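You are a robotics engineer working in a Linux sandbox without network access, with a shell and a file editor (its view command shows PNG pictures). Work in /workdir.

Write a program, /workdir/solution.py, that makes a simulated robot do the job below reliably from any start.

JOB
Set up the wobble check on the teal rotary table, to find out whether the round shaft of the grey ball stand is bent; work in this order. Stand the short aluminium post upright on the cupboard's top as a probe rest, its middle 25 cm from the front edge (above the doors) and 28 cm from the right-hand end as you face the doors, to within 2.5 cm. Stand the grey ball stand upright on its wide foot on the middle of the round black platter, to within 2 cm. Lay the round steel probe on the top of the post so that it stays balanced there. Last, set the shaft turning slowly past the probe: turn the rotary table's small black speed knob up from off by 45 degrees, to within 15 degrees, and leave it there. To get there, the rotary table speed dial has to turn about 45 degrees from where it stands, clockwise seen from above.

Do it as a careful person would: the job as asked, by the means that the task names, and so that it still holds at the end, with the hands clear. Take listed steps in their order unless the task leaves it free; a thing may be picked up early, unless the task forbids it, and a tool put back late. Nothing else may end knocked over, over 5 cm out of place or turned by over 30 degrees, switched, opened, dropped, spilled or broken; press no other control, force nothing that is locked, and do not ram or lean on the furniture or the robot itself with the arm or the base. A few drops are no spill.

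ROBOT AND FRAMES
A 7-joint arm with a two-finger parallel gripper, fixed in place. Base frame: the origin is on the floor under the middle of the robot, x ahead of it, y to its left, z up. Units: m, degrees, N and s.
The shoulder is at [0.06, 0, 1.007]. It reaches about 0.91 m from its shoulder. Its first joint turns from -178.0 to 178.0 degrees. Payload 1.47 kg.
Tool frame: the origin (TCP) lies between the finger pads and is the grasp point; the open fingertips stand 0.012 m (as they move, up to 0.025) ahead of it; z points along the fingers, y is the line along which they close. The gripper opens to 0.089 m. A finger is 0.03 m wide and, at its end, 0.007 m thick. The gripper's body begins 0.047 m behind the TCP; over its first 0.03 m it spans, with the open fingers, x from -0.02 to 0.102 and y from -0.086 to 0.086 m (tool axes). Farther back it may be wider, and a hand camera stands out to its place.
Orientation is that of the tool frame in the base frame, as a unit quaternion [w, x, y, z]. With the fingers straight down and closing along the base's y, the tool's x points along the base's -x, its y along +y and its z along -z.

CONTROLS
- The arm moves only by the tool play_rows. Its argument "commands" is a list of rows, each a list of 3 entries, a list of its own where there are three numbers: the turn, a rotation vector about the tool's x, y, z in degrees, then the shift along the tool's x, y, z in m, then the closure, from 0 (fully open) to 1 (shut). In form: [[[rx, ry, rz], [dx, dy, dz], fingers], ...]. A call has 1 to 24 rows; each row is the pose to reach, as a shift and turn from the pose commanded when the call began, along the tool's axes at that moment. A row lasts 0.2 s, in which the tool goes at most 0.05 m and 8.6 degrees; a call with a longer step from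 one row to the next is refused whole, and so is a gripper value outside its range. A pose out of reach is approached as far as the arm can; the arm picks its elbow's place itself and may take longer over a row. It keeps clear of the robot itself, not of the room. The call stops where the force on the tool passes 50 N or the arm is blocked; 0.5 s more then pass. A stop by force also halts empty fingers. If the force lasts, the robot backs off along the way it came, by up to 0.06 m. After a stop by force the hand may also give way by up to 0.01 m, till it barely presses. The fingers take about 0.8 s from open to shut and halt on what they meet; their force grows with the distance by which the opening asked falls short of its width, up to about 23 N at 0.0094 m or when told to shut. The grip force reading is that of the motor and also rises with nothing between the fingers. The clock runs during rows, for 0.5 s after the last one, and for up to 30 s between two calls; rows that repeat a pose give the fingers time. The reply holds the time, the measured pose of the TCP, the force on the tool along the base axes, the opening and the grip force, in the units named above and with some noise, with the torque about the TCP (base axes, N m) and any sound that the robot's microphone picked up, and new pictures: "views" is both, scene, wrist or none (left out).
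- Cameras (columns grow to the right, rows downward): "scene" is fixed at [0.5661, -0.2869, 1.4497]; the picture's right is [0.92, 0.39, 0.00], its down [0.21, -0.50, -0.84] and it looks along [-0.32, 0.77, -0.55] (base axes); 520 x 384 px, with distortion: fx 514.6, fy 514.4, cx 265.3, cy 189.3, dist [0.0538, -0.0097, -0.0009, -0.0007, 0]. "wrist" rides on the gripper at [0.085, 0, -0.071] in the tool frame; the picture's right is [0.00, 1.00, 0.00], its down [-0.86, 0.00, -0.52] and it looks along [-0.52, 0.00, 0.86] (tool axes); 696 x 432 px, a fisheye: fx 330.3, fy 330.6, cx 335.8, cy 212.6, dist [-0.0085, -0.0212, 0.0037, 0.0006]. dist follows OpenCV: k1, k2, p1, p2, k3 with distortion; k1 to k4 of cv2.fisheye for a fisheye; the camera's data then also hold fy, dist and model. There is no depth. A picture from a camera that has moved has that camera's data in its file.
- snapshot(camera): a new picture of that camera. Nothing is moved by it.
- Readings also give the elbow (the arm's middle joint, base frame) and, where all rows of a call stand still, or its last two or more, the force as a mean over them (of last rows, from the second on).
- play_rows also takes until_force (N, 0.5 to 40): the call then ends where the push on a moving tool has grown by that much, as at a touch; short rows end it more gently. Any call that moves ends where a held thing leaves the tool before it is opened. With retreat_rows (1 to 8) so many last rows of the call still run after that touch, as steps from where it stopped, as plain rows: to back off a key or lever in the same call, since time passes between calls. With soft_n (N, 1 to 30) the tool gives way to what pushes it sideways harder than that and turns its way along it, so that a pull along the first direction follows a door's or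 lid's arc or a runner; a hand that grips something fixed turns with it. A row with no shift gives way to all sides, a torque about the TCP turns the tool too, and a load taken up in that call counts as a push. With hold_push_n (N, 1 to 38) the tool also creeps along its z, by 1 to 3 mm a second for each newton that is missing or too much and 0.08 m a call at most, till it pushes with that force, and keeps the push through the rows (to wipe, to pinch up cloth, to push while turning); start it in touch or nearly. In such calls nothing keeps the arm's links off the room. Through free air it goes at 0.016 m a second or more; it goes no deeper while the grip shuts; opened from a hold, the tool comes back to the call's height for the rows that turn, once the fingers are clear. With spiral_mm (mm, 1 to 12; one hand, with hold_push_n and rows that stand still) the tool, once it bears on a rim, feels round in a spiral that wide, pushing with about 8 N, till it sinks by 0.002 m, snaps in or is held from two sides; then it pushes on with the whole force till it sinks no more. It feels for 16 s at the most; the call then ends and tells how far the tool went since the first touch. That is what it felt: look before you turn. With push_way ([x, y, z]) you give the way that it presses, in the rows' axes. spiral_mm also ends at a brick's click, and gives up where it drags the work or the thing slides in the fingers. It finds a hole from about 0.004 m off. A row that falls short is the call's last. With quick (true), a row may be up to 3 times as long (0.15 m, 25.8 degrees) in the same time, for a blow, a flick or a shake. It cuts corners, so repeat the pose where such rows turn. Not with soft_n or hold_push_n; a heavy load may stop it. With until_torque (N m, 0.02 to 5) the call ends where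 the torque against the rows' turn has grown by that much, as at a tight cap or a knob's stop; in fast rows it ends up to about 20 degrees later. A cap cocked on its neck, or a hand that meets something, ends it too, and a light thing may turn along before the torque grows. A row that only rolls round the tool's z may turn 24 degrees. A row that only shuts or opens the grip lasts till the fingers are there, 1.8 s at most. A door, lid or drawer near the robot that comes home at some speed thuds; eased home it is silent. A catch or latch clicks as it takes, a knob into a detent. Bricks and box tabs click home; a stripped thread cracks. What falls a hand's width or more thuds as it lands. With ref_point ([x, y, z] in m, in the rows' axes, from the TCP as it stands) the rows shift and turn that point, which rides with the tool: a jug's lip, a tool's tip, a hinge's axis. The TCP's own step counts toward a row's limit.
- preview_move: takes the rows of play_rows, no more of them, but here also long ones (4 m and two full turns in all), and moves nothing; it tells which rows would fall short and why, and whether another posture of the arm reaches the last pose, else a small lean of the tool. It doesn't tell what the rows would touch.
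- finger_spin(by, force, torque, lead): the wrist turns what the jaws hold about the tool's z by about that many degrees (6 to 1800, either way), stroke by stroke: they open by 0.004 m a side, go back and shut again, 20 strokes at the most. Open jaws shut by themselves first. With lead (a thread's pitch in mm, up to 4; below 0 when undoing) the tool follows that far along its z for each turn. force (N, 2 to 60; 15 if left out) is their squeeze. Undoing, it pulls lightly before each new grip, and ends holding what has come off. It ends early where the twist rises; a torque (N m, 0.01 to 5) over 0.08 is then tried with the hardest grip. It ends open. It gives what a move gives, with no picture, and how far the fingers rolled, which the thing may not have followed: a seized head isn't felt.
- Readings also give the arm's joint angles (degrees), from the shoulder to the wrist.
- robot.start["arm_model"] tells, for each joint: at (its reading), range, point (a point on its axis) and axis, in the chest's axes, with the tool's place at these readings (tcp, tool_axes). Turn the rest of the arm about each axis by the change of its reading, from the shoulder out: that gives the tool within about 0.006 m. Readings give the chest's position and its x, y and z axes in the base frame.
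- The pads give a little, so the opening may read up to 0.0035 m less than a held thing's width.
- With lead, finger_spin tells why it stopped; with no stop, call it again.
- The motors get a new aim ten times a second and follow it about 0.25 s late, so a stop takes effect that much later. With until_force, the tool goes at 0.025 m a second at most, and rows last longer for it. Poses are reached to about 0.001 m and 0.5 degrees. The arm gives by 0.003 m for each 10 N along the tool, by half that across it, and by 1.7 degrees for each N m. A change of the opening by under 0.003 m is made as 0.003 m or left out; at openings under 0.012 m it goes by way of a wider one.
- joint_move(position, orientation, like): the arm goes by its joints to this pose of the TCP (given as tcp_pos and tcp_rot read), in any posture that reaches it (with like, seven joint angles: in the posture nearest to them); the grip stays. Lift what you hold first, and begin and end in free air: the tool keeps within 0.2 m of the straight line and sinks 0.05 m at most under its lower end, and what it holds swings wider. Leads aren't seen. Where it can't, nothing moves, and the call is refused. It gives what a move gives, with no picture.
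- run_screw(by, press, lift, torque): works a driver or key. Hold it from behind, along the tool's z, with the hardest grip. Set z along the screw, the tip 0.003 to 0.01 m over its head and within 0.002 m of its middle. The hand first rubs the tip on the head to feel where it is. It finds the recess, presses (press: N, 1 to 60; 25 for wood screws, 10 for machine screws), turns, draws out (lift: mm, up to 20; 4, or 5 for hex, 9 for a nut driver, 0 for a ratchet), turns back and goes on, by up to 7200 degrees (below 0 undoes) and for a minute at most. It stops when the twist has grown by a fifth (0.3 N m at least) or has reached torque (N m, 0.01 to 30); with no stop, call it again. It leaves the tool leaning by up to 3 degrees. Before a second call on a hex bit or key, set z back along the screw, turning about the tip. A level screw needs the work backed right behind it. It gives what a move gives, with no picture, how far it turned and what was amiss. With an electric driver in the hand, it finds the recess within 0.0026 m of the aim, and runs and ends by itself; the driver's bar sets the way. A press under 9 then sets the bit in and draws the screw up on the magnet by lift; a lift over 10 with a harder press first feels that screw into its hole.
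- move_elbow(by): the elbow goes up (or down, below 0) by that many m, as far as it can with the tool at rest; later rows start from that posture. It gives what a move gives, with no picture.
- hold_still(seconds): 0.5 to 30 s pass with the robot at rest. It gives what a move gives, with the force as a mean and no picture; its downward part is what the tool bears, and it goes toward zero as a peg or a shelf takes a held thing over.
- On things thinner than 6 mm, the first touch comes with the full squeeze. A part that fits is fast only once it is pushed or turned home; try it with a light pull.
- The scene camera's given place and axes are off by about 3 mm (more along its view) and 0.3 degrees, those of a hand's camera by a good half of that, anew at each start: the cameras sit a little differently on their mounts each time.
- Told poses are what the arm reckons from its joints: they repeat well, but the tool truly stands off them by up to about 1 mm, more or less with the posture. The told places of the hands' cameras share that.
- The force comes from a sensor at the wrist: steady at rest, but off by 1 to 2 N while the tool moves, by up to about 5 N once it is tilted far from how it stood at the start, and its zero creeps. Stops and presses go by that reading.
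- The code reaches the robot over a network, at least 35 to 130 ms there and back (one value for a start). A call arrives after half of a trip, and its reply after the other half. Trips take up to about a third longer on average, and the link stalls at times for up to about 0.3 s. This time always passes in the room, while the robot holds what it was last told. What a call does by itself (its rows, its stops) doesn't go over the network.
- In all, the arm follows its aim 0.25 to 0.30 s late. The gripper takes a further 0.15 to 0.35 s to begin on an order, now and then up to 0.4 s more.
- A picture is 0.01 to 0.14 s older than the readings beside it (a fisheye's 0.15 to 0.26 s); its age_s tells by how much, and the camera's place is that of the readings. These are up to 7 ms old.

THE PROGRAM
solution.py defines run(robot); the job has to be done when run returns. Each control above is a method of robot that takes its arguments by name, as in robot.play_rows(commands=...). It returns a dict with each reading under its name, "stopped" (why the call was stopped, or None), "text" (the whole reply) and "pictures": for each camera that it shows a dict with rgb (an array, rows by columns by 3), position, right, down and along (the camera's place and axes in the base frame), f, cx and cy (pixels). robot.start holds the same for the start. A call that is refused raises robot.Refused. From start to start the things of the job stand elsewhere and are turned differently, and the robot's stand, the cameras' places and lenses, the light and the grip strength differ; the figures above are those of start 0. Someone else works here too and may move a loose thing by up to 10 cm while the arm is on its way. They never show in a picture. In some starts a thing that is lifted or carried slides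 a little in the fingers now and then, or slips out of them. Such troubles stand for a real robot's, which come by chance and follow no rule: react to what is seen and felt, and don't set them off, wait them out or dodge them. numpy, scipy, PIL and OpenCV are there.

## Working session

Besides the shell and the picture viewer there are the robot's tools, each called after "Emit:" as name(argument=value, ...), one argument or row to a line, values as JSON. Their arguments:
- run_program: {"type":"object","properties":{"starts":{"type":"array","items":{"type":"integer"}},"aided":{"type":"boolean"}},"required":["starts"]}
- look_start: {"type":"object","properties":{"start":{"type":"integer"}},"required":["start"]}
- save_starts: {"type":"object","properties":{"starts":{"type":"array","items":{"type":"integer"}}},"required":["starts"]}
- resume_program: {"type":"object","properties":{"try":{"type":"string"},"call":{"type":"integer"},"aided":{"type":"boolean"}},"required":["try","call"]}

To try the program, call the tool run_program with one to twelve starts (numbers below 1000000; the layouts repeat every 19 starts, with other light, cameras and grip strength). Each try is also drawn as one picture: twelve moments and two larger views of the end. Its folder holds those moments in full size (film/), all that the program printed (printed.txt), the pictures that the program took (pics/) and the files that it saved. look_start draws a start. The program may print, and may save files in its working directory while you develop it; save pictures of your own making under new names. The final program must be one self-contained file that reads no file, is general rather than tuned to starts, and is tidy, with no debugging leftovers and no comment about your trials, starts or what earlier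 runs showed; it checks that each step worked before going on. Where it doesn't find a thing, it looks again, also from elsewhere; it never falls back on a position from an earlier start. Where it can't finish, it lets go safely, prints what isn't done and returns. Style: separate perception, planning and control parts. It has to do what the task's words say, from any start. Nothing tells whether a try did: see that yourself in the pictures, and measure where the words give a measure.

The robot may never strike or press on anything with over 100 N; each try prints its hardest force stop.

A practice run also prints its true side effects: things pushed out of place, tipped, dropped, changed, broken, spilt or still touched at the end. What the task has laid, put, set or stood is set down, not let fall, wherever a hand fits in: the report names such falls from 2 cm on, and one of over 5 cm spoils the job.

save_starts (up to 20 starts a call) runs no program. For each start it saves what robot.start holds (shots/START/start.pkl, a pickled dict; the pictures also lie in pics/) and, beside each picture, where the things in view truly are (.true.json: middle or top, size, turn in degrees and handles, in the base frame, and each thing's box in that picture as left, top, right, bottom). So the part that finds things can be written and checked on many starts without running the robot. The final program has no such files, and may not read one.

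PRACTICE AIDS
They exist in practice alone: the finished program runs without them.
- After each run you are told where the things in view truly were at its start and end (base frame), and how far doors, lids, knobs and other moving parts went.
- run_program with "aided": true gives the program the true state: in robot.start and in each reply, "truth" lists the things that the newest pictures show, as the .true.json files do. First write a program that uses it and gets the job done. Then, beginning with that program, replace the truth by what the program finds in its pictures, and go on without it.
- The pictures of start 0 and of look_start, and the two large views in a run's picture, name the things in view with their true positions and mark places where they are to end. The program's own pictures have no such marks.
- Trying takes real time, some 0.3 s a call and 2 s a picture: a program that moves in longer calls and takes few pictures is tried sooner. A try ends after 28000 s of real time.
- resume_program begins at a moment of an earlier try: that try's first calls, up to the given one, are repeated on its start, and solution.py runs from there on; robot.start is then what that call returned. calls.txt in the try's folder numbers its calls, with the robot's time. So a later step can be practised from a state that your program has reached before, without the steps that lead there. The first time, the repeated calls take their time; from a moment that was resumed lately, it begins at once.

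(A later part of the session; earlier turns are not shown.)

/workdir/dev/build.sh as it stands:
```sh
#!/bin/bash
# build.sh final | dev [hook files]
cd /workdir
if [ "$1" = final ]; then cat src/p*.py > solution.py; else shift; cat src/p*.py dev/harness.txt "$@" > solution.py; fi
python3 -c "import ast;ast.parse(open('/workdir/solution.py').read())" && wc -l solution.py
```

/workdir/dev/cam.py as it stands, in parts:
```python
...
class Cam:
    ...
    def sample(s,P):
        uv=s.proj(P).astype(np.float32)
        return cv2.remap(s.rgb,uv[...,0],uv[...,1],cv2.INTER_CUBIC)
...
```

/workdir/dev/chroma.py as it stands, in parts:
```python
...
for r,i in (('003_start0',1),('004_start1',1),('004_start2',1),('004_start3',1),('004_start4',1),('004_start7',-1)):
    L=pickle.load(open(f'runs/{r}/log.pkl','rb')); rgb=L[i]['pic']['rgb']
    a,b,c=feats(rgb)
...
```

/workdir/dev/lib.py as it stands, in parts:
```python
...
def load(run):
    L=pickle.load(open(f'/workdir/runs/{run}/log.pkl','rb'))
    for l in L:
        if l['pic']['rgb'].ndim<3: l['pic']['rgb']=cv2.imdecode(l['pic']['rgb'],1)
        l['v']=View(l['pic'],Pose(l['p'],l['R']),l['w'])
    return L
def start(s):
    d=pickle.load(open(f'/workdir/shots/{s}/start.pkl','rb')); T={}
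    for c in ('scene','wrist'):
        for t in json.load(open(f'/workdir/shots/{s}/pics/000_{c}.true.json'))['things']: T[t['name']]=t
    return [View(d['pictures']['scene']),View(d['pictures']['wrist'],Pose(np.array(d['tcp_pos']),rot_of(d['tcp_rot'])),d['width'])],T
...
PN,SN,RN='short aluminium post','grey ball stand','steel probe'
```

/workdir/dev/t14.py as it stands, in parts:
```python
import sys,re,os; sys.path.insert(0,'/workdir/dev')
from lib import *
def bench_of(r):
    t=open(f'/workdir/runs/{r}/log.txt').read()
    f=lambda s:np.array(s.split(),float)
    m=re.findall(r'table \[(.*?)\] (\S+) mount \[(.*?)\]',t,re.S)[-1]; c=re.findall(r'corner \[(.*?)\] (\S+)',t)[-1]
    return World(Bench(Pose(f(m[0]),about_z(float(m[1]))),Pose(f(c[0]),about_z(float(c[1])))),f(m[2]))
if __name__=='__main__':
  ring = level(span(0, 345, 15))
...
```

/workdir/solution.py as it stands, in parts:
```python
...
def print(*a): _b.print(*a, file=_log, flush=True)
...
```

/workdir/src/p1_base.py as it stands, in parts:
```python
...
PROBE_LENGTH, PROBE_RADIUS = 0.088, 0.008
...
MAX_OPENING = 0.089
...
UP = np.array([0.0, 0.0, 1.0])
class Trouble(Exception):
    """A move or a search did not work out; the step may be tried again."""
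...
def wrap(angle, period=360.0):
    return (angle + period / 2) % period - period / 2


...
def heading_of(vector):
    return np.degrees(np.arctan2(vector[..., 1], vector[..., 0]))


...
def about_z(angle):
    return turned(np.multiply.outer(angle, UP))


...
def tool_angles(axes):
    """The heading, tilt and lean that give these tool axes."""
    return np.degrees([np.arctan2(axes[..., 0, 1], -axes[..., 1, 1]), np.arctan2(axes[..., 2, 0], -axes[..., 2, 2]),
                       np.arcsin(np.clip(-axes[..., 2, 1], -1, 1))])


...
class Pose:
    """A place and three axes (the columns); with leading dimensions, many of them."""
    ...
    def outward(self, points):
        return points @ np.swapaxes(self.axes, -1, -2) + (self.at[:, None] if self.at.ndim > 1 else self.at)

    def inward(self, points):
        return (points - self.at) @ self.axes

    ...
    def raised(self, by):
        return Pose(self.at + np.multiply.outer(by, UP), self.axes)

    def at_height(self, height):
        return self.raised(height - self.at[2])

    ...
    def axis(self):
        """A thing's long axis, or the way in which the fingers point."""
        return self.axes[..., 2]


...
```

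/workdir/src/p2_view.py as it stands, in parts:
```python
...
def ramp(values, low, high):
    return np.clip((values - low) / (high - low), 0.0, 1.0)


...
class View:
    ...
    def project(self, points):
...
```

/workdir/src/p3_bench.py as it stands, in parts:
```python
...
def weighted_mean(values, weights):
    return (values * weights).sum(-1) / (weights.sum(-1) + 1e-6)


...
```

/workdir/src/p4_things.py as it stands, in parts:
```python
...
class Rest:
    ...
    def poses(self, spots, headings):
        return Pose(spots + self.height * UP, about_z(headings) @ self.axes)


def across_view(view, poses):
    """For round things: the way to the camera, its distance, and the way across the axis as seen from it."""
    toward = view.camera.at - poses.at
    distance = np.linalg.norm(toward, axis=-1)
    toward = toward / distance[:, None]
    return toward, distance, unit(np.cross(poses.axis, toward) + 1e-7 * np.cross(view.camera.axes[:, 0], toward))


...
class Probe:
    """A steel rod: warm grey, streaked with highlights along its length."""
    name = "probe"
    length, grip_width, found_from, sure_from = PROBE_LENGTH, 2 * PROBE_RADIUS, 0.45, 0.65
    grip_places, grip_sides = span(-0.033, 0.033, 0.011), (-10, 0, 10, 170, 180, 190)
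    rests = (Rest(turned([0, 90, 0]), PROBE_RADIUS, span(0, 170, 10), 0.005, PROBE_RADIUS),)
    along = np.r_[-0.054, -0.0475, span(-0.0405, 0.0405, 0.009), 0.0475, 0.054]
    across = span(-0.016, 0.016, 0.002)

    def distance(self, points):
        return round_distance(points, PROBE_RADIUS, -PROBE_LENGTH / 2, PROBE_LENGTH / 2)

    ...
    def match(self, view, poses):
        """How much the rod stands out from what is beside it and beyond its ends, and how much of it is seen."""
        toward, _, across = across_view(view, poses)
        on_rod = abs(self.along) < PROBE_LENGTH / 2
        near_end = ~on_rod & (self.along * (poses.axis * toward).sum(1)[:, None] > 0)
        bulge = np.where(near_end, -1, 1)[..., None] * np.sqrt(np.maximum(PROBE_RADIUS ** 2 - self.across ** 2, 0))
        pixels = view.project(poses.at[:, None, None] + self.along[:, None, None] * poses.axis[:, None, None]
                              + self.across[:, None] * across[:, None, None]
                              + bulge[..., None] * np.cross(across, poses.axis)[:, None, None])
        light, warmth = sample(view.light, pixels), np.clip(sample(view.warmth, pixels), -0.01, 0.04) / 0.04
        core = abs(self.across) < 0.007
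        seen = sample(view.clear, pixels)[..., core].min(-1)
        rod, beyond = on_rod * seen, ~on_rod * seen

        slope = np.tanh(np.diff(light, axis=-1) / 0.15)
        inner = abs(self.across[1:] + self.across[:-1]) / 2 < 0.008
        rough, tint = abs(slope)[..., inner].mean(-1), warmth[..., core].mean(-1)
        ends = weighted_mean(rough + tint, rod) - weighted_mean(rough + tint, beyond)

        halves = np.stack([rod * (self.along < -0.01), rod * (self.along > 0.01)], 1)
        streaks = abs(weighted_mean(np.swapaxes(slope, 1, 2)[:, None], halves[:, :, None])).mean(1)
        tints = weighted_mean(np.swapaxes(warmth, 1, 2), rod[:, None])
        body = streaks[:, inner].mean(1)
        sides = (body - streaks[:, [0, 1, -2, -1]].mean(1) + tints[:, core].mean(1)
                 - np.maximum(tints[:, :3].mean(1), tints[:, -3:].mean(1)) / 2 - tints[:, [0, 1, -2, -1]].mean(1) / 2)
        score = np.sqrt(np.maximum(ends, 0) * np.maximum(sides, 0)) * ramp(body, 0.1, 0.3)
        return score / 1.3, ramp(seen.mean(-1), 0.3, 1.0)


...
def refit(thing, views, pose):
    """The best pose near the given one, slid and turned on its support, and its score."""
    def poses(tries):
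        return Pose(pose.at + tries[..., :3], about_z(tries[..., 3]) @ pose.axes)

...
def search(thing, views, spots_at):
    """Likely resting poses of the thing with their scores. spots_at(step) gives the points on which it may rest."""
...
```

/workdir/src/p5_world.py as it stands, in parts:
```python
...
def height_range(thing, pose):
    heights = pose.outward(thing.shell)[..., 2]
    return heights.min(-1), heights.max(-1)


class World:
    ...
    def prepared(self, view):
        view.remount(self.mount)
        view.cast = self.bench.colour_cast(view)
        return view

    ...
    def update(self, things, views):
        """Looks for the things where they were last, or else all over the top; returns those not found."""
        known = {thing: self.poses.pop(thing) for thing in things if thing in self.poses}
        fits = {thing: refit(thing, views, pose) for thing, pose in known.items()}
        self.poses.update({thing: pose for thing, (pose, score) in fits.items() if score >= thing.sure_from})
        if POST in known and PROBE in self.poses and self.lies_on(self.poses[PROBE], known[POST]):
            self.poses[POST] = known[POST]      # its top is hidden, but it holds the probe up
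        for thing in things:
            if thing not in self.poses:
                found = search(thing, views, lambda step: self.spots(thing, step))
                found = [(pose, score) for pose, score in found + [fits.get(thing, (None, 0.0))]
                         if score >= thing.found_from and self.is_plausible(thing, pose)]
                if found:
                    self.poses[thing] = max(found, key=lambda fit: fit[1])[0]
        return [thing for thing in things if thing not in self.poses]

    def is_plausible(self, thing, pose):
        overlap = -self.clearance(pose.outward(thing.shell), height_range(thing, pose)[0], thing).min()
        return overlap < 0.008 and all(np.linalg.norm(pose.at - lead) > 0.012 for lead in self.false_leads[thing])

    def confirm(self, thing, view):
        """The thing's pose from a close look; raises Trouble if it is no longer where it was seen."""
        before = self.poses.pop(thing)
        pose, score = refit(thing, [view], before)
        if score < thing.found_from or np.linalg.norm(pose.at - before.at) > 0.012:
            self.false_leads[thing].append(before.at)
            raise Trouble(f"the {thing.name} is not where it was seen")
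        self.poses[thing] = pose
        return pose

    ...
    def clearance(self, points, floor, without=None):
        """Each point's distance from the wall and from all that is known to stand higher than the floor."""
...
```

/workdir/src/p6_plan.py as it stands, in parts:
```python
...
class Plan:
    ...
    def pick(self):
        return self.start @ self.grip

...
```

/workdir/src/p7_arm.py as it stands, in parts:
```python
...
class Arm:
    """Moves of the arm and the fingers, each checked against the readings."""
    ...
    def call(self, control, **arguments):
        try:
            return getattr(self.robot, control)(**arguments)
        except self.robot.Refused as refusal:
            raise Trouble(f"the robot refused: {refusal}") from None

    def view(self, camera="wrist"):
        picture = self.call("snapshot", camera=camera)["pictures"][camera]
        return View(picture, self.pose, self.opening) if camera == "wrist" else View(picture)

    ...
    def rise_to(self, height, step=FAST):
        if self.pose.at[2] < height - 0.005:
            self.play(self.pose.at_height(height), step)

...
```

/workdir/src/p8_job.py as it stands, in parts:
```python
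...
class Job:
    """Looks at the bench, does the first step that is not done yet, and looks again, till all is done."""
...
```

```bash
cd /workdir; for s in 10 12; do grep -A12 -m1 "close_on<take" runs/008_start$s/log.txt | sed -E 's/ q\[[^]]*\]//; s/ S\[.*//' | cut -c1-170; done; grep -m1 -B1 -A8 "close_on<take" runs/008_start10/calls.txt; ls runs/008_start10
```

```text
15 set_opening<close_on<take<bring t36.0 p[0.5179,0.2764,0.9347] a[84.0,0.0,-0.0] F[-0.2,-1.0,0.1] w0.04   
16 rise_to<carry<put<bring t37.2 p[0.5181,0.2758,0.9761] a[84.0,0.0,0.0] F[-0.4,0.1,-1.4] w0.04   
17 move<carry<put<bring t38.8 p[0.5257,0.3509,0.9776] a[105.0,0.0,0.0] F[0.3,0.5,-1.0] w0.04   
18 feel_down<_feel<carry<put t42.8 p[0.5253,0.3497,0.9098] a[105.0,0.0,-0.0] F[-0.6,-0.2,-1.0] w0.04   
19 SNAP 6 view<_feel<carry<put<bring  P[0.525,0.35,0.863]/105/0
20 feel_down<_feel<carry<put t44.3 p[0.5256,0.35,0.9071] a[105.0,0.0,-0.0] F[-0.2,-0.3,-0.1] w0.04 STOP stopped in row 4: the force on the tool changed by as much a  
21 feel_down<_feel<carry<put t45.7 p[0.5256,0.35,0.9071] a[105.0,0.0,-0.0] F[0.0,-0.2,0.0] w0.04 STOP stopped in row 4: the force on the tool changed by as much a  
22 set_opening<release<carry<put t46.9 p[0.5256,0.3501,0.907] a[105.0,-0.0,0.0] F[-0.3,0.0,-0.4] w0.0456   
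23 set_opening<release<carry<put t48.1 p[0.5256,0.3501,0.907] a[105.0,-0.0,0.0] F[-0.2,-0.1,-0.6] w0.0536   
24 rise_to<carry<put<bring t49.7 p[0.5254,0.3496,0.9774] a[105.0,-0.0,-0.0] F[-0.2,-0.1,-0.3] w0.0536   
25 rise_to<views_from<survey t50.9 p[0.5253,0.3491,1.0664] a[105.0,0.0,-0.0] F[-0.2,0.2,-0.3] w0.0536   
26 set_opening<views_from<survey t52.2 p[0.5253,0.3493,1.0673] a[105.0,0.0,-0.0] F[-0.4,-0.1,-0.2] w0.0883   
27 fly<views_from<survey t56.0 p[0.3,0.4397,1.142] a[0.0,38.0,-0.0] F[2.8,-2.4,-0.7] w0.0883   
15 set_opening<close_on<take<bring t37.1 p[0.52,0.2447,0.9309] a[41.0,-0.0,0.0] F[0.1,-0.2,0.1] w0.0399   
16 rise_to<carry<put<bring t38.4 p[0.5197,0.2447,0.975] a[41.0,0.0,0.0] F[0.0,0.0,-1.2] w0.0399   
17 move<carry<put<bring t40.6 p[0.525,0.351,0.9735] a[90.0,-0.0,-0.0] F[-0.2,0.0,-1.2] w0.0399   
18 feel_down<_feel<carry<put t44.6 p[0.5244,0.3506,0.9074] a[90.0,0.0,0.0] F[-0.2,0.5,-1.4] w0.0399   
19 SNAP 6 view<_feel<carry<put<bring  P[0.525,0.353,0.897]/180/0
20 feel_down<_feel<carry<put t50.2 p[0.5247,0.3501,0.8725] a[90.0,0.0,0.0] F[-0.2,0.1,-1.1] w0.0399   
21 feel_down<_feel<carry<put t51.5 p[0.5253,0.3509,0.8712] a[90.0,-0.0,-0.0] F[-0.1,-0.2,0.3] w0.0399 STOP stopped in row 4: the force on the tool changed by as much a  
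22 feel_down<_feel<carry<put t52.9 p[0.5244,0.3508,0.8712] a[90.0,-0.0,-0.0] F[0.0,-0.1,0.4] w0.0399 STOP stopped in row 4: the force on the tool changed by as much a  
23 set_opening<release<carry<put t53.9 p[0.5244,0.3508,0.8711] a[90.0,-0.0,-0.0] F[-0.1,0.0,0.0] w0.0455   
24 set_opening<release<carry<put t55.2 p[0.5244,0.3508,0.8711] a[90.0,-0.0,-0.0] F[-0.2,0.0,0.0] w0.0536   
25 rise_to<carry<put<bring t56.8 p[0.5242,0.3506,0.9412] a[90.0,-0.0,-0.0] F[0.0,0.1,-0.2] w0.0536   
26 rise_to<views_from<survey t58.2 p[0.524,0.3497,1.0678] a[90.0,-0.0,-0.0] F[-0.3,-0.1,-0.5] w0.0536   
27 set_opening<views_from<survey t59.6 p[0.5241,0.35,1.0688] a[90.0,-0.0,-0.0] F[-0.2,-0.2,0.0] w0.0886   
calls.txt
film
film.png
log.pkl
log.txt
pics
printed.txt
solution.py
```

```bash
cd /workdir; cat > dev/t16.py <<'E'
import sys,os,time; sys.path.insert(0,'/workdir/dev')
from lib import *
from t14 import bench_of
def tpose(t):
    return PROBE.rests[0].poses(np.array(t['centre'])-0.008*UP,np.float64(t['yaw']))
def data(first='006'):
    D=[]
    for r in sorted(os.listdir('runs')):
        if r<first or not os.path.exists(f'runs/{r}/log.pkl'): continue
        L=load(r); W=bench_of(r); dz=W.bench.top-0.82; seen=set()
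        lines=[l for l in open(f'runs/{r}/log.txt')]
        for i,l in enumerate(L):
            t=l['truth'].get(RN)
            if t is None: continue
            p=tpose(t).raised(dz)
            if 'take' in l['tag'] and l['w']<0.0475:
                if np.linalg.norm(l['p'][:2]-p.at[:2])<0.04: D.append((r,i,'high' if l['p'][2]-p.at[2]>0.09 else 'low',[W.prepared(l['v'])],p,W))
            elif 'survey' in l['tag'] and i+1<len(L) and 'survey' in L[i+1]['tag'] and abs(tool_angles(l['R'])[1]-38)<1:
                k=tuple(np.round(t['centre'],2))
                if k in seen: continue
                seen.add(k); D.append((r,i,'post' if p.at[2]>0.89 else 'survey',[W.prepared(l['v']),W.prepared(L[i+1]['v'])],p,W))
    return D
def report(D,thing=PROBE):
    R={}
    rng=np.random.default_rng(1)
    for r,i,k,V,p,W in D:
        q=Pose(p.at+rng.normal(size=3)*[.002,.002,0],about_z(rng.normal()*2)@p.axes)
        f,s=refit(thing,V,q); e=p.inward(f.at)*1000
        R.setdefault(k,[]).append((abs(e[1]),abs(e[2]),abs(wrap(heading_of(f.axis)-heading_of(p.axis),180)),s))
    for k,a in R.items():
        a=np.array(a); print(k,len(a),'across/along/angle mean',a.mean(0)[:3].round(1),'max',a.max(0)[:3].round(1),'score',np.percentile(a[:,3],[0,10,50,100]).round(2))
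if __name__=='__main__':
    D=data(); report(D)
E
time python3 dev/t16.py
```

```text
survey 25 across/along/angle mean [1.  1.1 1.1] max [4.4 3.4 2.9] score [0.71 0.74 0.8  0.83]
high 66 across/along/angle mean [1.3 2.  0.9] max [4.6 9.9 8.9] score [0.49 0.77 0.83 1.02]
low 64 across/along/angle mean [1.8 2.2 1.3] max [ 6.9 13.4  6.7] score [0.36 0.62 0.75 0.9 ]
post 19 across/along/angle mean [1.  1.4 0.6] max [3.1 3.8 2.1] score [0.71 0.76 0.88 1.02]
real	0m11.950s
user	0m9.948s
sys	0m2.128s
```

```bash
cd /workdir; cat > dev/t17.py <<'E'
import sys; sys.path.insert(0,'/workdir/dev')
from t16 import *
class P2(Probe):
    def __init__(s,**k): s.__dict__.update(k)
    def match(self, view, poses):
        toward, _, across = across_view(view, poses)
        on_rod = abs(self.along) < PROBE_LENGTH / 2
        near_end = ~on_rod & (self.along * (poses.axis * toward).sum(1)[:, None] > 0)
        bulge = np.where(near_end, -1, 1)[..., None] * np.sqrt(np.maximum(PROBE_RADIUS ** 2 - self.across ** 2, 0))
        pixels = view.project(poses.at[:, None, None] + self.along[:, None, None] * poses.axis[:, None, None]
                              + self.across[:, None] * across[:, None, None]
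                              + bulge[..., None] * np.cross(across, poses.axis)[:, None, None])
        light, warmth = sample(view.light, pixels), sample(view.warmth, pixels)
        if self.mode==0: warmth=np.clip(warmth, -0.01, 0.04) / 0.04
        elif self.mode==1: warmth=np.maximum(np.clip(warmth, -0.01, 0.04) / 0.04, ramp(-warmth,0.015,0.08)-0.25*(warmth>-0.015))
        elif self.mode==2:
            bg=np.median(warmth[...,[0,1,-2,-1]].reshape(len(warmth),-1),axis=1)[:,None,None]
            w=warmth-bg; warmth=np.maximum(np.clip(w, -0.01, 0.04) / 0.04, ramp(-w,0.015,0.08)-0.25*(w>-0.015))
        core = abs(self.across) < 0.007
        seen = sample(view.clear, pixels)[..., core].min(-1)
        rod, beyond = on_rod * seen, ~on_rod * seen
        slope = np.tanh(np.diff(light, axis=-1) / 0.15)
        inner = abs(self.across[1:] + self.across[:-1]) / 2 < 0.008
        rough, tint = abs(slope)[..., inner].mean(-1), warmth[..., core].mean(-1)
        ends = weighted_mean(rough + tint, rod) - weighted_mean(rough + tint, beyond)
        halves = np.stack([rod * (self.along < -0.01), rod * (self.along > 0.01)], 1)
        streaks = abs(weighted_mean(np.swapaxes(slope, 1, 2)[:, None], halves[:, :, None])).mean(1)
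        tints = weighted_mean(np.swapaxes(warmth, 1, 2), rod[:, None])
        body = streaks[:, inner].mean(1)
        sides = (body - self.so*streaks[:, [0, 1, -2, -1]].mean(1) + tints[:, core].mean(1)
                 - np.maximum(tints[:, :3].mean(1), tints[:, -3:].mean(1)) / 2 - tints[:, [0, 1, -2, -1]].mean(1) / 2)
        score = np.sqrt(np.maximum(ends, 0) * np.maximum(sides, 0)) * ramp(body, 0.1, 0.3)
        return score / 1.3, ramp(seen.mean(-1), 0.3, 1.0)
if __name__=='__main__':
  D=data()
  for k in (dict(mode=1,so=1),dict(mode=2,so=1),dict(mode=1,so=.4),dict(mode=1,so=0)):
    print(k); report(D,P2(**k))
  rng=np.random.default_rng(1)
  for r,i,k,V,p,W in D:
    f,s=refit(P2(mode=1,so=.4),V,p); e=p.inward(f.at)*1000
    if s<0.55 or abs(e[1])>4 or abs(e[2])>6: print(r,i,k,e.round(1),round(s,2))
E
time python3 dev/t17.py
```

```text
{'mode': 1, 'so': 1}
survey 25 across/along/angle mean [1.  1.2 1.2] max [3.4 3.3 2.9] score [0.66 0.74 0.79 0.84]
high 66 across/along/angle mean [1.3 2.  0.7] max [ 4.6 12.1  6.3] score [0.54 0.78 0.85 1.02]
low 64 across/along/angle mean [1.7 2.1 1.2] max [ 5.3 14.   3.7] score [0.6  0.71 0.8  0.97]
post 19 across/along/angle mean [1.1 1.2 0.6] max [3.3 3.7 2.4] score [0.64 0.67 0.79 0.88]
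{'mode': 2, 'so': 1}
survey 25 across/along/angle mean [1.  1.1 1.1] max [4.4 3.2 2.9] score [0.69 0.74 0.8  0.84]
high 66 across/along/angle mean [1.3 2.  0.7] max [ 4.6 12.8  5.8] score [0.54 0.78 0.85 1.02]
low 64 across/along/angle mean [1.7 1.9 1.1] max [5.2 9.2 5.2] score [0.61 0.7  0.8  0.95]
post 19 across/along/angle mean [1.  1.2 0.7] max [3.2 3.6 2.6] score [0.64 0.67 0.8  0.89]
{'mode': 1, 'so': 0.4}
survey 25 across/along/angle mean [0.8 1.2 0.9] max [2.4 3.6 2.2] score [0.71 0.8  0.87 0.92]
high 66 across/along/angle mean [1.1 2.  0.8] max [ 3.1  6.6 12.5] score [0.47 0.85 0.94 1.09]
low 64 across/along/angle mean [1.4 2.2 1.1] max [ 5.2 14.3  3.7] score [0.66 0.79 0.86 1.05]
post 19 across/along/angle mean [1.2 1.4 0.6] max [3.  3.7 1.8] score [0.67 0.71 0.84 0.91]
{'mode': 1, 'so': 0}
survey 25 across/along/angle mean [0.8 1.2 1. ] max [2.5 3.5 2.3] score [0.74 0.84 0.91 0.98]
high 66 across/along/angle mean [1.  2.  0.8] max [ 3.1  6.3 12.5] score [0.49 0.89 1.   1.15]
low 64 across/along/angle mean [1.4 2.3 1.3] max [ 4.8 13.4  3.7] score [0.71 0.84 0.91 1.1 ]
post 19 across/along/angle mean [1.1 1.4 0.6] max [3.2 3.6 1.7] score [0.7  0.75 0.86 0.94]
006_start0 59 low [-0.  -5.2 -3.1] 0.99
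006_start1 38 high [-0.   0.3 -6.1] 0.95
006_start1 39 low [-0.  -0.  -8.6] 0.86
006_start1 50 high [0.  0.1 7.2] 0.86
006_start1 55 low [ 0.  -0.6  6.3] 0.84
006_start1 59 low [0.  4.1 5. ] 0.78
006_start1 67 low [ 0.  -0.1 11. ] 0.67
006_start1 70 high [0.  1.8 9.4] 0.84
006_start1 71 low [ 0.   1.1 14.5] 0.74
008_start13 29 low [-0.   5.2 -1.1] 0.84
real	0m17.935s
user	0m16.204s
sys	0m1.892s
```

```bash
cd /workdir; cat > dev/t18.py <<'E'
import sys; sys.path.insert(0,'/workdir/dev')
from t17 import *
D=data('007')
k=eval(sys.argv[1]); T=P2(**k); o=[]
for r,i,kind,V,p,W in D:
    if kind not in('survey','post'): continue
    tr=load(r)[i]['truth']; W.poses={}
    W.poses[POST]=POST.rests[0].poses(np.array(tr[PN]['centre'])-0.04*UP+(W.bench.top-.82)*UP,np.float64(tr[PN]['yaw']))
    W.poses[STAND]=STAND.rests[0].poses(np.array(tr[SN]['centre'])-0.031*UP+(W.bench.top-.82)*UP,np.float64(0))
    def spots(step):
        s=W.spots(PROBE,step); return s[np.linalg.norm((s-p.at)[:,:2],axis=1)>0.06]
    F=[(q,s) for q,s in search(T,V,spots) if W.is_plausible(PROBE,q) and np.linalg.norm((q.at-p.at)[:2])>0.04]
    t=refit(T,V,p)[1]
    o.append((t,F[0][1] if F else 0)); 
    if F and F[0][1]>t-0.15: print(r,i,kind,round(t,2),round(F[0][1],2),W.bench.table.inward(F[0][0].at).round(3))
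o=np.array(o); print(k,'true',np.percentile(o[:,0],[0,10,50]).round(2),'false',np.percentile(o[:,1],[50,90,100]).round(2),'margin',np.percentile(o[:,0]-o[:,1],[0,10,50]).round(2))
E
(python3 dev/t18.py "dict(mode=0,so=1)" > /tmp/a.txt &  python3 dev/t18.py "dict(mode=1,so=.4)" > /tmp/b.txt; wait); cat /tmp/a.txt /tmp/b.txt
```

```text
{'mode': 0, 'so': 1} true [0.71 0.75 0.81] false [0.4  0.49 0.53] margin [0.2  0.29 0.42]
007_start1 17 post 0.67 0.69 [-0.176 -0.027 -0.001]
007_start2 17 post 0.74 0.65 [-0.173 -0.029 -0.001]
008_start10 17 post 0.75 0.61 [-0.174 -0.029 -0.001]
008_start11 17 post 0.72 0.67 [-0.174 -0.025 -0.001]
008_start17 17 post 0.82 0.67 [-0.173 -0.028 -0.001]
008_start18 17 post 0.79 0.68 [-0.174 -0.029 -0.001]
008_start7 17 post 0.71 0.65 [-0.173 -0.03  -0.001]
{'mode': 1, 'so': 0.4} true [0.67 0.75 0.86] false [0.65 0.68 0.69] margin [-0.01  0.1   0.22]
```

```bash
cd /workdir; python3 - <<'E'
s=open('dev/t17.py').read()
s=s.replace("        elif self.mode==2:","        elif self.mode==3: warmth=np.interp(warmth,[-0.08,-0.015,-0.01,0.04],[self.tl,-.25,-.25,1])\n        elif self.mode==2:")
s=s.replace("(dict(mode=1,so=1),dict(mode=2,so=1),dict(mode=1,so=.4),dict(mode=1,so=0))","(dict(mode=0,so=.4),dict(mode=3,so=.4,tl=0.25),dict(mode=3,so=.4,tl=0.5))").replace("D=data()","D=data('007')").replace("P2(mode=1,so=.4)","P2(mode=3,so=.4,tl=.25)")
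open('dev/t17.py','w').write(s)
E
python3 dev/t17.py; (python3 dev/t18.py "dict(mode=0,so=.4)" > /tmp/a.txt &  python3 dev/t18.py "dict(mode=3,so=.4,tl=.25)" > /tmp/b.txt; wait); cat /tmp/a.txt /tmp/b.txt
```

```text
{'mode': 0, 'so': 0.4}
survey 19 across/along/angle mean [0.7 1.1 1.1] max [2.  2.3 2.8] score [0.8  0.83 0.87 0.92]
high 23 across/along/angle mean [1.  1.6 1. ] max [2.5 4.8 3.2] score [0.59 0.79 0.9  1.01]
low 22 across/along/angle mean [1.6 1.5 1.3] max [6.2 5.6 3.4] score [0.48 0.68 0.77 0.93]
post 17 across/along/angle mean [1.  1.6 0.9] max [2.3 3.5 2.5] score [0.74 0.8  0.92 1.06]
{'mode': 3, 'so': 0.4, 'tl': 0.25}
survey 19 across/along/angle mean [0.7 1.1 1. ] max [2.  2.3 2.8] score [0.8  0.83 0.87 0.92]
high 23 across/along/angle mean [1.  1.6 0.9] max [2.9 4.7 3.1] score [0.69 0.79 0.91 1.01]
low 22 across/along/angle mean [1.5 1.3 1.3] max [5.2 5.5 3.8] score [0.63 0.7  0.79 0.95]
post 17 across/along/angle mean [1.  1.5 0.8] max [2.9 3.5 2.6] score [0.72 0.76 0.88 1.01]
{'mode': 3, 'so': 0.4, 'tl': 0.5}
survey 19 across/along/angle mean [0.8 1.1 0.9] max [2.  2.3 2.2] score [0.8  0.83 0.87 0.92]
high 23 across/along/angle mean [1.1 1.5 0.8] max [2.8 4.2 1.6] score [0.74 0.8  0.92 1.01]
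low 22 across/along/angle mean [1.6 1.2 1.4] max [5.1 5.5 3.5] score [0.7  0.71 0.8  0.97]
post 17 across/along/angle mean [0.9 1.5 0.4] max [3.  3.5 1.4] score [0.71 0.75 0.87 0.99]
008_start13 29 low [-0.   6.2 -2.6] 0.74
{'mode': 0, 'so': 0.4} true [0.74 0.82 0.89] false [0.43 0.52 0.55] margin [0.21 0.31 0.46]
{'mode': 3, 'so': 0.4, 'tl': 0.25} true [0.72 0.79 0.88] false [0.43 0.52 0.55] margin [0.19 0.28 0.44]
```

```bash
cd /workdir; python3 - <<'E'
p='src/p4_things.py'; s=open(p).read()
s=s.replace("""        light, warmth = sample(view.light, pixels), np.clip(sample(view.warmth, pixels), -0.01, 0.04) / 0.04
""","""        light = sample(view.light, pixels)
        warmth = np.interp(sample(view.warmth, pixels), [-0.08, -0.012, 0.04], [0.25, -0.3, 1.0])     # it may mirror teal
""")
s=s.replace("sides = (body - streaks[:, [0, 1, -2, -1]].mean(1) + tints","sides = (body - 0.4 * streaks[:, [0, 1, -2, -1]].mean(1) + tints")
s=s.replace("2 * PROBE_RADIUS, 0.45, 0.65","2 * PROBE_RADIUS, 0.47, 0.68")
open(p,'w').write(s)
p='src/p5_world.py'; s=open(p).read()
a=s.index("                found = search(thing"); b=s.index("    def confirm")
s=s[:a]+'''                found = search(thing, views, lambda step: self.spots(thing, step)) + [fits[thing]] * (thing in fits)
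                found = [(pose, score - self.doubt(thing, pose)) for pose, score in found]
                pose, score = max(found, key=lambda fit: fit[1], default=(None, 0.0))
                if score >= thing.found_from:
                    self.poses[thing] = pose
        return [thing for thing in things if thing not in self.poses]

    def doubt(self, thing, pose):
        """What to take off a sighting's score: all if it lies inside of something, some if it has misled before."""
        if self.clearance(pose.outward(thing.shell), height_range(thing, pose)[0], thing).min() < -0.008:
            return np.inf
        return 0.15 * sum(np.linalg.norm(pose.at - lead) < 0.02 for lead in self.false_leads[thing])

'''+s[b:]
s=s.replace('''                found = search(thing, views, lambda step: self.spots(thing, step)) + [fits[thing]] * (thing in fits)
''','''                found = search(thing, views, lambda step: self.spots(thing, step))
                found += [fits[thing]] if thing in fits else []
''')
open(p,'w').write(s)
E
cat > dev/hook_drop.txt <<'E'
# forced drops at a random point of the carry
_carry = Job.carry
_drops = {}
def _drop_carry(self, plan, goal):
    arm, place = self.arm, goal @ plan.grip
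    n = _drops.get(plan.thing.name, 0)
    if n < _DROPS[plan.thing.name]:
        _drops[plan.thing.name] = n + 1
        u = _rng.uniform(*_RANGE)
        top, far = plan.pick.at_height(plan.carry_height), place.at_height(plan.carry_height)
        if u < 0: line = arm.reach.line(arm.pose, top.raised(u * 0.1), Arm.CARRYING, 7.0)
        else:
            arm.rise_to(plan.carry_height, Arm.CARRYING)
            line = arm.reach.line(arm.pose, far, Arm.CARRYING, 7.0)
        rows = arm.rows(line); k = len(rows) - 1 if u < 0 else min(int(u * len(rows)), len(rows) - 1)
        rows = rows[max(0, k - 18) * 0:k + 4][:24]
        for row in rows[max(k - 1, 0):]: row[2] = float(1 - (plan.thing.grip_width + 0.004) / MAX_OPENING)
        print('FORCED', plan.thing.name, round(u, 2))
        arm.reading = arm.call('play_rows', commands=rows)
        arm.held = None
        raise Trouble(f"the {plan.thing.name} slipped out of the fingers")
    return _carry(self, plan, goal)
Job.carry = _drop_carry
def _hook(job, r):
    global _rng
    _rng = np.random.default_rng(int(np.asarray(r.start['pictures']['scene']['rgb']).sum()))
_DROPS = {'post': 1, 'ball stand': 1, 'probe': 1}; _RANGE = (0.1, 1.0)
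E
dev/build.sh dev dev/hook_drop.txt; python3 dev/t16.py
```

```text
1554 solution.py
survey 25 across/along/angle mean [0.9 1.2 0.8] max [4.  3.5 2.2] score [0.78 0.81 0.87 0.92]
high 66 across/along/angle mean [1.1 2.1 0.8] max [ 3.1  6.6 12.4] score [0.47 0.84 0.93 1.09]
low 64 across/along/angle mean [1.4 2.1 1.2] max [ 4.1 14.   3.7] score [0.63 0.73 0.84 0.98]
post 19 across/along/angle mean [0.9 1.4 0.3] max [3.  3.6 1. ] score [0.72 0.77 0.88 1.01]
```

Emit:
run_program(
  starts=[19,21,23,25,28,30],
  aided=true,
)

```text
start 19: the program ran to its end; ended at 302 s after 150 calls; force stops 0; side effects: none; picture: runs/009_start19/film.png
truly, at the start (base frame, m): short aluminium post middle [0.509, 0.29, 0.924], turned 97.0 degrees; side cupboard top top [0.506, 0.77, 0.82], turned -90.0 degrees; grey ball stand middle [0.455, 0.419, 0.851], turned 151.0 degrees; platter top top [0.525, 0.27, 0.884], turned 180.0 degrees; steel probe middle [0.333, 0.434, 0.828], turned 106.0 degrees; short post top top [0.509, 0.29, 0.964], turned 85.0 degrees; rotary table speed dial middle [0.4, 0.27, 0.887], turned to 0.0 degrees (shut 0.0, open 180.0)
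truly, at the end (base frame, m): short aluminium post middle [0.525, 0.401, 0.86], turned -45.0 degrees; side cupboard top top [0.506, 0.77, 0.82], turned -90.0 degrees; grey ball stand middle [0.522, 0.276, 0.915], turned 128.0 degrees; platter top top [0.525, 0.27, 0.884], turned 174.0 degrees; steel probe middle [0.524, 0.4, 0.908], turned 90.0 degrees; short post top top [0.525, 0.401, 0.9], turned -57.0 degrees; rotary table speed dial middle [0.4, 0.27, 0.887], turned to 44.0 degrees (shut 0.0, open 180.0); rotary table platter middle [0.525, 0.27, 0.88], turned to -6.1 degrees (shut 0.0, open 360.0); rotary table middle [0.48, 0.27, 0.847], turned 180.0 degrees; rotary table plug middle [0.738, 0.41, 0.95], turned -90.0 degrees; rotary table cord middle [0.681, 0.354, 0.845]; charger plug middle [0.738, 0.55, 0.95], turned -90.0 degrees; right charger spring contact middle [0.396, 0.562, 0.844], slid to -0.0 (shut 0.0, open 0.003); battery charger middle [0.42, 0.59, 0.833], turned 180.0 degrees; charger cord middle [0.624, 0.58, 0.84]; left charger spring contact middle [0.397, 0.618, 0.844], slid to -0.0 (shut 0.0, open 0.003)
truly, parts that move: rotary table speed dial turns from 0 (shut) to 180 (open) degrees: 0 at the start, 0 to 44 on the way, 44 at the end; rotary table platter turns from 0 (shut) to 360 (open) degrees: -0 at the start, -6.1 to 0.5 on the way, -6.1 at the end; right charger spring contact slides from 0 (shut) to 3 (open) mm: -0 at the start, -0 to -0 on the way, -0 at the end; left charger spring contact slides from 0 (shut) to 3 (open) mm: -0 at the start, -0 to -0 on the way, -0 at the end; right side cupboard door turns from 0 (shut) to 108 (open) degrees: 0 at the start, 0 to 0 on the way, 0 at the end
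FORCED post 0.51 Trouble: the post slipped out of the fingers. FORCED ball stand 0.99 Trouble: the ball stand slipped out of the fingers. FORCED probe 0.26 Trouble: the probe slipped out of the fingers. The wobble check is set up. real 228

start 21: the program ran to its end; ended at 198 s after 100 calls; force stops 0; side effects: short post was dropped, not set down; picture: runs/009_start21/film.png
truly, at the start (base frame, m): short aluminium post middle [0.499, 0.292, 0.924], turned 34.0 degrees; side cupboard top top [0.506, 0.77, 0.82], turned -90.0 degrees; grey ball stand middle [0.441, 0.408, 0.851], turned 159.0 degrees; platter top top [0.525, 0.27, 0.884], turned 180.0 degrees; steel probe middle [0.35, 0.45, 0.828], turned -90.0 degrees; short post top top [0.499, 0.292, 0.964], turned 22.0 degrees; rotary table speed dial middle [0.4, 0.27, 0.887], turned to 0.0 degrees (shut 0.0, open 180.0)
truly, at the end (base frame, m): short aluminium post middle [0.522, 0.394, 0.86], turned 5.0 degrees; side cupboard top top [0.506, 0.77, 0.82], turned -90.0 degrees; grey ball stand middle [0.527, 0.265, 0.915], turned 150.0 degrees; platter top top [0.525, 0.27, 0.884], turned -180.0 degrees; steel probe middle [0.523, 0.393, 0.908], turned -90.0 degrees; short post top top [0.522, 0.394, 0.9], turned -7.0 degrees; rotary table speed dial middle [0.4, 0.27, 0.887], turned to 44.9 degrees (shut 0.0, open 180.0); rotary table platter middle [0.525, 0.27, 0.88], turned to 0.1 degrees (shut 0.0, open 360.0); rotary table middle [0.48, 0.27, 0.847], turned 180.0 degrees; rotary table plug middle [0.738, 0.41, 0.95], turned -90.0 degrees; rotary table cord middle [0.681, 0.354, 0.845]; charger plug middle [0.738, 0.55, 0.95], turned -90.0 degrees; right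 charger spring contact middle [0.396, 0.562, 0.844], slid to -0.0 (shut 0.0, open 0.003); battery charger middle [0.42, 0.59, 0.833], turned 180.0 degrees; charger cord middle [0.624, 0.58, 0.84]
truly, parts that move: rotary table speed dial turns from 0 (shut) to 180 (open) degrees: 0 at the start, 0 to 45.1 on the way, 44.9 at the end; rotary table platter turns from 0 (shut) to 360 (open) degrees: -0 at the start, -0.1 to 0.1 on the way, 0.1 at the end; right charger spring contact slides from 0 (shut) to 3 (open) mm: -0 at the start, -0 to -0 on the way, -0 at the end; left charger spring contact slides from 0 (shut) to 3 (open) mm: -0 at the start, -0 to -0 on the way, -0 at the end; right side cupboard door turns from 0 (shut) to 108 (open) degrees: 0 at the start, 0 to 0 on the way, 0 at the end
FORCED post 0.96 Trouble: the post slipped out of the fingers. FORCED ball stand 1.0 Trouble: the ball stand slipped out of the fingers. FORCED probe 0.58 Trouble: the probe slipped out of the fingers. The wobble check is set up. real 181

start 23: the program ran to its end; ended at 306 s after 136 calls; force stops 0; side effects: peg tipped; peg was dropped, not set down; picture: runs/009_start23/film.png
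truly, at the start (base frame, m): short aluminium post middle [0.527, 0.255, 0.924], turned -138.0 degrees; side cupboard top top [0.506, 0.72, 0.82], turned -90.0 degrees; grey ball stand middle [0.456, 0.362, 0.851], turned -107.0 degrees; platter top top [0.525, 0.22, 0.884], turned 180.0 degrees; steel probe middle [0.358, 0.389, 0.828], turned 44.0 degrees; short post top top [0.527, 0.255, 0.964], turned -150.0 degrees; rotary table speed dial middle [0.4, 0.22, 0.887], turned to 0.0 degrees (shut 0.0, open 180.0); battery charger middle [0.42, 0.54, 0.833], turned 180.0 degrees; rotary table platter middle [0.525, 0.22, 0.88], turned to -0.0 degrees (shut 0.0, open 360.0); rotary table middle [0.48, 0.22, 0.847], turned 180.0 degrees
truly, at the end (base frame, m): short aluminium post middle [0.529, 0.351, 0.86], turned -89.0 degrees; side cupboard top top [0.506, 0.72, 0.82], turned -90.0 degrees; grey ball stand middle [0.377, 0.342, 0.839], turned -104.0 degrees; platter top top [0.525, 0.22, 0.884], turned -172.0 degrees; steel probe middle [0.323, 0.426, 0.828], turned 43.0 degrees; short post top top [0.529, 0.351, 0.9], turned -101.0 degrees; rotary table speed dial middle [0.4, 0.22, 0.887], turned to 0.0 degrees (shut 0.0, open 180.0); rotary table platter middle [0.525, 0.22, 0.88], turned to 7.6 degrees (shut 0.0, open 360.0); rotary table middle [0.48, 0.22, 0.847], turned 180.0 degrees; rotary table plug middle [0.738, 0.36, 0.95], turned -90.0 degrees; rotary table cord middle [0.681, 0.304, 0.845]; charger plug middle [0.738, 0.5, 0.95], turned -90.0 degrees; right charger spring contact middle [0.396, 0.512, 0.844], slid to -0.0 (shut 0.0, open 0.003); battery charger middle [0.42, 0.54, 0.833], turned 180.0 degrees; charger cord middle [0.624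, 0.53, 0.84]; left charger spring contact middle [0.397, 0.568, 0.844], slid to -0.0 (shut 0.0, open 0.003)
truly, parts that move: rotary table speed dial turns from 0 (shut) to 180 (open) degrees: 0 at the start, 0 to 0 on the way, 0 at the end; rotary table platter turns from 0 (shut) to 360 (open) degrees: -0 at the start, -2.1 to 7.6 on the way, 7.6 at the end; left charger spring contact slides from 0 (shut) to 3 (open) mm: -0 at the start, -0 to -0 on the way, -0 at the end; right charger spring contact slides from 0 (shut) to 3 (open) mm: -0 at the start, -0 to -0 on the way, -0 at the end
FORCED post 0.29 Trouble: the post slipped out of the fingers. FORCED ball stand 0.38 Trouble: the ball stand slipped out of the fingers. Trouble: there is no room to move the ball stand. Trouble: there is no room to move the ball stand. Trouble: there is no room to move the ball stand. Trouble: there is no room to move the ball stand. Trouble: there is no room to move the ball stand. Trouble: there is no room to move the ball stand. Trouble: there is no room to move the ball stand. Trouble: there is no room to move the ball stand. Trouble: there is no room to move the ball stand. Trouble: there is no room to move the ball stand. Trouble: there is no room to move the ball stand. Trouble: there is no room to move the ball stand. Trouble: there is no room to move the ball stand. Trouble: there is no room to move the ball stand. Trouble: there is no room to move the ball stand. Trouble: there is no room to move the ball stand. Trouble: there is no room to move the ball stand. Trouble: there is no room to move the ball stand. Not done: standing the ball stand on the platter; laying the probe on  real 285

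start 25: the program ran to its end; ended at 653 s after 327 calls; force stops 0; side effects: peg tipped; peg was dropped, not set down; short post was dropped, not set down; picture: runs/009_start25/film.png
truly, at the start (base frame, m): short aluminium post middle [0.513, 0.244, 0.924], turned -17.0 degrees; side cupboard top top [0.506, 0.72, 0.82], turned -90.0 degrees; grey ball stand middle [0.479, 0.436, 0.851], turned -13.0 degrees; platter top top [0.525, 0.22, 0.884], turned 180.0 degrees; steel probe middle [0.352, 0.413, 0.828], turned -4.0 degrees; short post top top [0.513, 0.244, 0.964], turned -29.0 degrees; rotary table speed dial middle [0.4, 0.22, 0.887], turned to 0.0 degrees (shut 0.0, open 180.0); battery charger middle [0.42, 0.54, 0.833], turned 180.0 degrees; rotary table middle [0.48, 0.22, 0.847], turned 180.0 degrees
truly, at the end (base frame, m): short aluminium post middle [0.526, 0.35, 0.86], turned -120.0 degrees; side cupboard top top [0.506, 0.72, 0.82], turned -90.0 degrees; grey ball stand middle [0.5, 0.463, 0.839], turned -2.0 degrees; platter top top [0.525, 0.22, 0.884], turned 179.0 degrees; steel probe middle [0.352, 0.413, 0.828], turned -4.0 degrees; short post top top [0.526, 0.35, 0.9], turned -132.0 degrees; rotary table speed dial middle [0.4, 0.22, 0.887], turned to 0.0 degrees (shut 0.0, open 180.0); rotary table platter middle [0.525, 0.22, 0.88], turned to -0.8 degrees (shut 0.0, open 360.0); rotary table middle [0.48, 0.22, 0.847], turned 180.0 degrees; rotary table plug middle [0.738, 0.36, 0.95], turned -90.0 degrees; rotary table cord middle [0.681, 0.304, 0.845]; charger plug middle [0.738, 0.5, 0.95], turned -90.0 degrees; right charger spring contact middle [0.397, 0.514, 0.844], slid to -0.0 (shut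 0.0, open 0.003); battery charger middle [0.421, 0.542, 0.833], turned 180.0 degrees; charger cord middle [0.624, 0.531, 0.84]; left charger spring contact middle [0.397, 0.57, 0.844], slid to -0.0 (shut 0.0, open 0.003)
truly, parts that move: rotary table speed dial turns from 0 (shut) to 180 (open) degrees: 0 at the start, 0 to 0 on the way, 0 at the end; rotary table platter turns from 0 (shut) to 360 (open) degrees: -0 at the start, -0.8 to 0.1 on the way, -0.8 at the end; left charger spring contact slides from 0 (shut) to 3 (open) mm: -0 at the start, -0 to -0 on the way, -0 at the end; right charger spring contact slides from 0 (shut) to 3 (open) mm: -0 at the start, -0 to -0 on the way, -0 at the end
FORCED post 0.74 Trouble: the post slipped out of the fingers. Trouble: the post is not where it was seen. FORCED ball stand 0.22 Trouble: the ball stand slipped out of the fingers. Trouble: the fingers met something on their way to the ball stand. Trouble: the fingers met something on their way to the ball stand. Trouble: the fingers met something on their way to the ball stand. Trouble: the fingers met something on their way to the ball stand. Trouble: the fingers met something on their way to the ball stand. Trouble: the fingers met something on their way to the ball stand. Trouble: the fingers met something on their way to the ball stand. Trouble: the fingers met something on their way to the ball stand. Trouble: the fingers met something on their way to the ball stand. Trouble: the fingers met something on their way to the ball stand. Trouble: the fingers met something on their way to the ball stand. Trouble: the fingers met something on their way to the ball stand. Trouble: the fingers met something on their way to the ball stand. Trouble: the fingers met something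 on their way to the ball stand. Trouble: the fingers met something on their way to the ball stand. Trouble: the fingers met something on their way to the ball stand. Trouble: the fingers met something on their way to the ball stand. Not done: standing the ball stand on the platter; laying the probe on  real 457

start 28: the program ran to its end; ended at 335 s after 172 calls; force stops 0; side effects: none; picture: runs/009_start28/film.png
truly, at the start (base frame, m): short aluminium post middle [0.522, 0.154, 0.924], turned -53.0 degrees; side cupboard top top [0.506, 0.67, 0.82], turned -90.0 degrees; grey ball stand middle [0.446, 0.327, 0.851], turned 107.0 degrees; platter top top [0.525, 0.17, 0.884], turned 180.0 degrees; steel probe middle [0.371, 0.333, 0.828], turned 110.0 degrees; short post top top [0.522, 0.154, 0.964], turned -65.0 degrees; rotary table speed dial middle [0.4, 0.17, 0.887], turned to 0.0 degrees (shut 0.0, open 180.0); right charger spring contact middle [0.396, 0.462, 0.844], slid to -0.0 (shut 0.0, open 0.003); battery charger middle [0.42, 0.49, 0.833], turned 180.0 degrees
truly, at the end (base frame, m): short aluminium post middle [0.527, 0.299, 0.86], turned 0.0 degrees; side cupboard top top [0.506, 0.67, 0.82], turned -90.0 degrees; grey ball stand middle [0.526, 0.168, 0.915], turned 95.0 degrees; platter top top [0.525, 0.17, 0.884], turned -175.0 degrees; steel probe middle [0.528, 0.298, 0.908], turned 90.0 degrees; short post top top [0.527, 0.299, 0.9], turned -12.0 degrees; rotary table speed dial middle [0.4, 0.17, 0.887], turned to 45.3 degrees (shut 0.0, open 180.0); rotary table platter middle [0.525, 0.17, 0.88], turned to 4.9 degrees (shut 0.0, open 360.0); rotary table middle [0.48, 0.17, 0.847],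 turned 180.0 degrees; rotary table plug middle [0.738, 0.31, 0.95], turned -90.0 degrees; rotary table cord middle [0.681, 0.254, 0.845]; charger plug middle [0.738, 0.45, 0.95], turned -90.0 degrees; right charger spring contact middle [0.396, 0.462, 0.844], slid to -0.0 (shut 0.0, open 0.003); battery charger middle [0.42, 0.49, 0.833], turned 180.0 degrees; charger cord middle [0.624, 0.48, 0.84]; left charger spring contact middle [0.396, 0.518, 0.844], slid to -0.0 (shut 0.0, open 0.003)
truly, parts that move: rotary table speed dial turns from 0 (shut) to 180 (open) degrees: 0 at the start, 0 to 45.3 on the way, 45.3 at the end; right charger spring contact slides from 0 (shut) to 3 (open) mm: -0 at the start, -0 to -0 on the way, -0 at the end; rotary table platter turns from 0 (shut) to 360 (open) degrees: 0 at the start, -0.1 to 6.1 on the way, 4.9 at the end; left charger spring contact slides from 0 (shut) to 3 (open) mm: -0 at the start, -0 to -0 on the way, -0 at the end; right side cupboard door turns from 0 (shut) to 108 (open) degrees: 0 at the start, 0 to 0 on the way, 0 at the end
FORCED post 0.54 Trouble: the post slipped out of the fingers. FORCED ball stand 0.1 Trouble: the ball stand slipped out of the fingers. FORCED probe 0.62 Trouble: the probe slipped out of the fingers. Trouble: the probe is not where it was seen. Trouble: the probe slipped out of the fingers. The wobble check is set up. real 275

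start 30: the program ran to its end; ended at 253 s after 137 calls; force stops 0; side effects: short post was dropped, not set down; picture: runs/009_start30/film.png
truly, at the start (base frame, m): short aluminium post middle [0.5, 0.263, 0.924], turned 147.0 degrees; side cupboard top top [0.506, 0.72, 0.82], turned -90.0 degrees; grey ball stand middle [0.439, 0.352, 0.851], turned 84.0 degrees; platter top top [0.525, 0.22, 0.884], turned 180.0 degrees; steel probe middle [0.315, 0.389, 0.828], turned 145.0 degrees; short post top top [0.5, 0.263, 0.964], turned 135.0 degrees; rotary table speed dial middle [0.4, 0.22, 0.887], turned to 0.0 degrees (shut 0.0, open 180.0); rotary table middle [0.48, 0.22, 0.847], turned 180.0 degrees; battery charger middle [0.42, 0.54, 0.833], turned 180.0 degrees; rotary table platter middle [0.525, 0.22, 0.88], turned to -0.0 degrees (shut 0.0, open 360.0)
truly, at the end (base frame, m): short aluminium post middle [0.526, 0.342, 0.86], turned 177.0 degrees; side cupboard top top [0.506, 0.72, 0.82], turned -90.0 degrees; grey ball stand middle [0.524, 0.222, 0.915], turned 51.0 degrees; platter top top [0.525, 0.22, 0.884], turned -178.0 degrees; steel probe middle [0.525, 0.342, 0.908], turned 90.0 degrees; short post top top [0.526, 0.342, 0.9], turned 165.0 degrees; rotary table speed dial middle [0.4, 0.22, 0.887], turned to 45.4 degrees (shut 0.0, open 180.0); rotary table platter middle [0.525, 0.22, 0.88], turned to 1.8 degrees (shut 0.0, open 360.0); rotary table middle [0.48, 0.22, 0.847], turned 180.0 degrees; rotary table plug middle [0.738, 0.36, 0.95], turned -90.0 degrees; rotary table cord middle [0.681, 0.304, 0.845]; charger plug middle [0.738, 0.5, 0.95], turned -90.0 degrees; battery charger middle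 [0.42, 0.54, 0.833], turned 180.0 degrees; charger cord middle [0.624, 0.53, 0.84]; left charger spring contact middle [0.397, 0.568, 0.844], slid to -0.0 (shut 0.0, open 0.003)
truly, parts that move: rotary table speed dial turns from 0 (shut) to 180 (open) degrees: 0 at the start, 0 to 45.4 on the way, 45.4 at the end; rotary table platter turns from 0 (shut) to 360 (open) degrees: -0 at the start, -0 to 1.8 on the way, 1.8 at the end; right charger spring contact slides from 0 (shut) to 3 (open) mm: -0 at the start, -0 to -0 on the way, -0 at the end; left charger spring contact slides from 0 (shut) to 3 (open) mm: -0 at the start, -0 to -0 on the way, -0 at the end
FORCED post 0.91 Trouble: the post slipped out of the fingers. FORCED ball stand 0.63 Trouble: the ball stand slipped out of the fingers. Trouble: the fingers met something on their way to the ball stand. FORCED probe 0.62 Trouble: the probe slipped out of the fingers. The wobble check is set up. real 201
```

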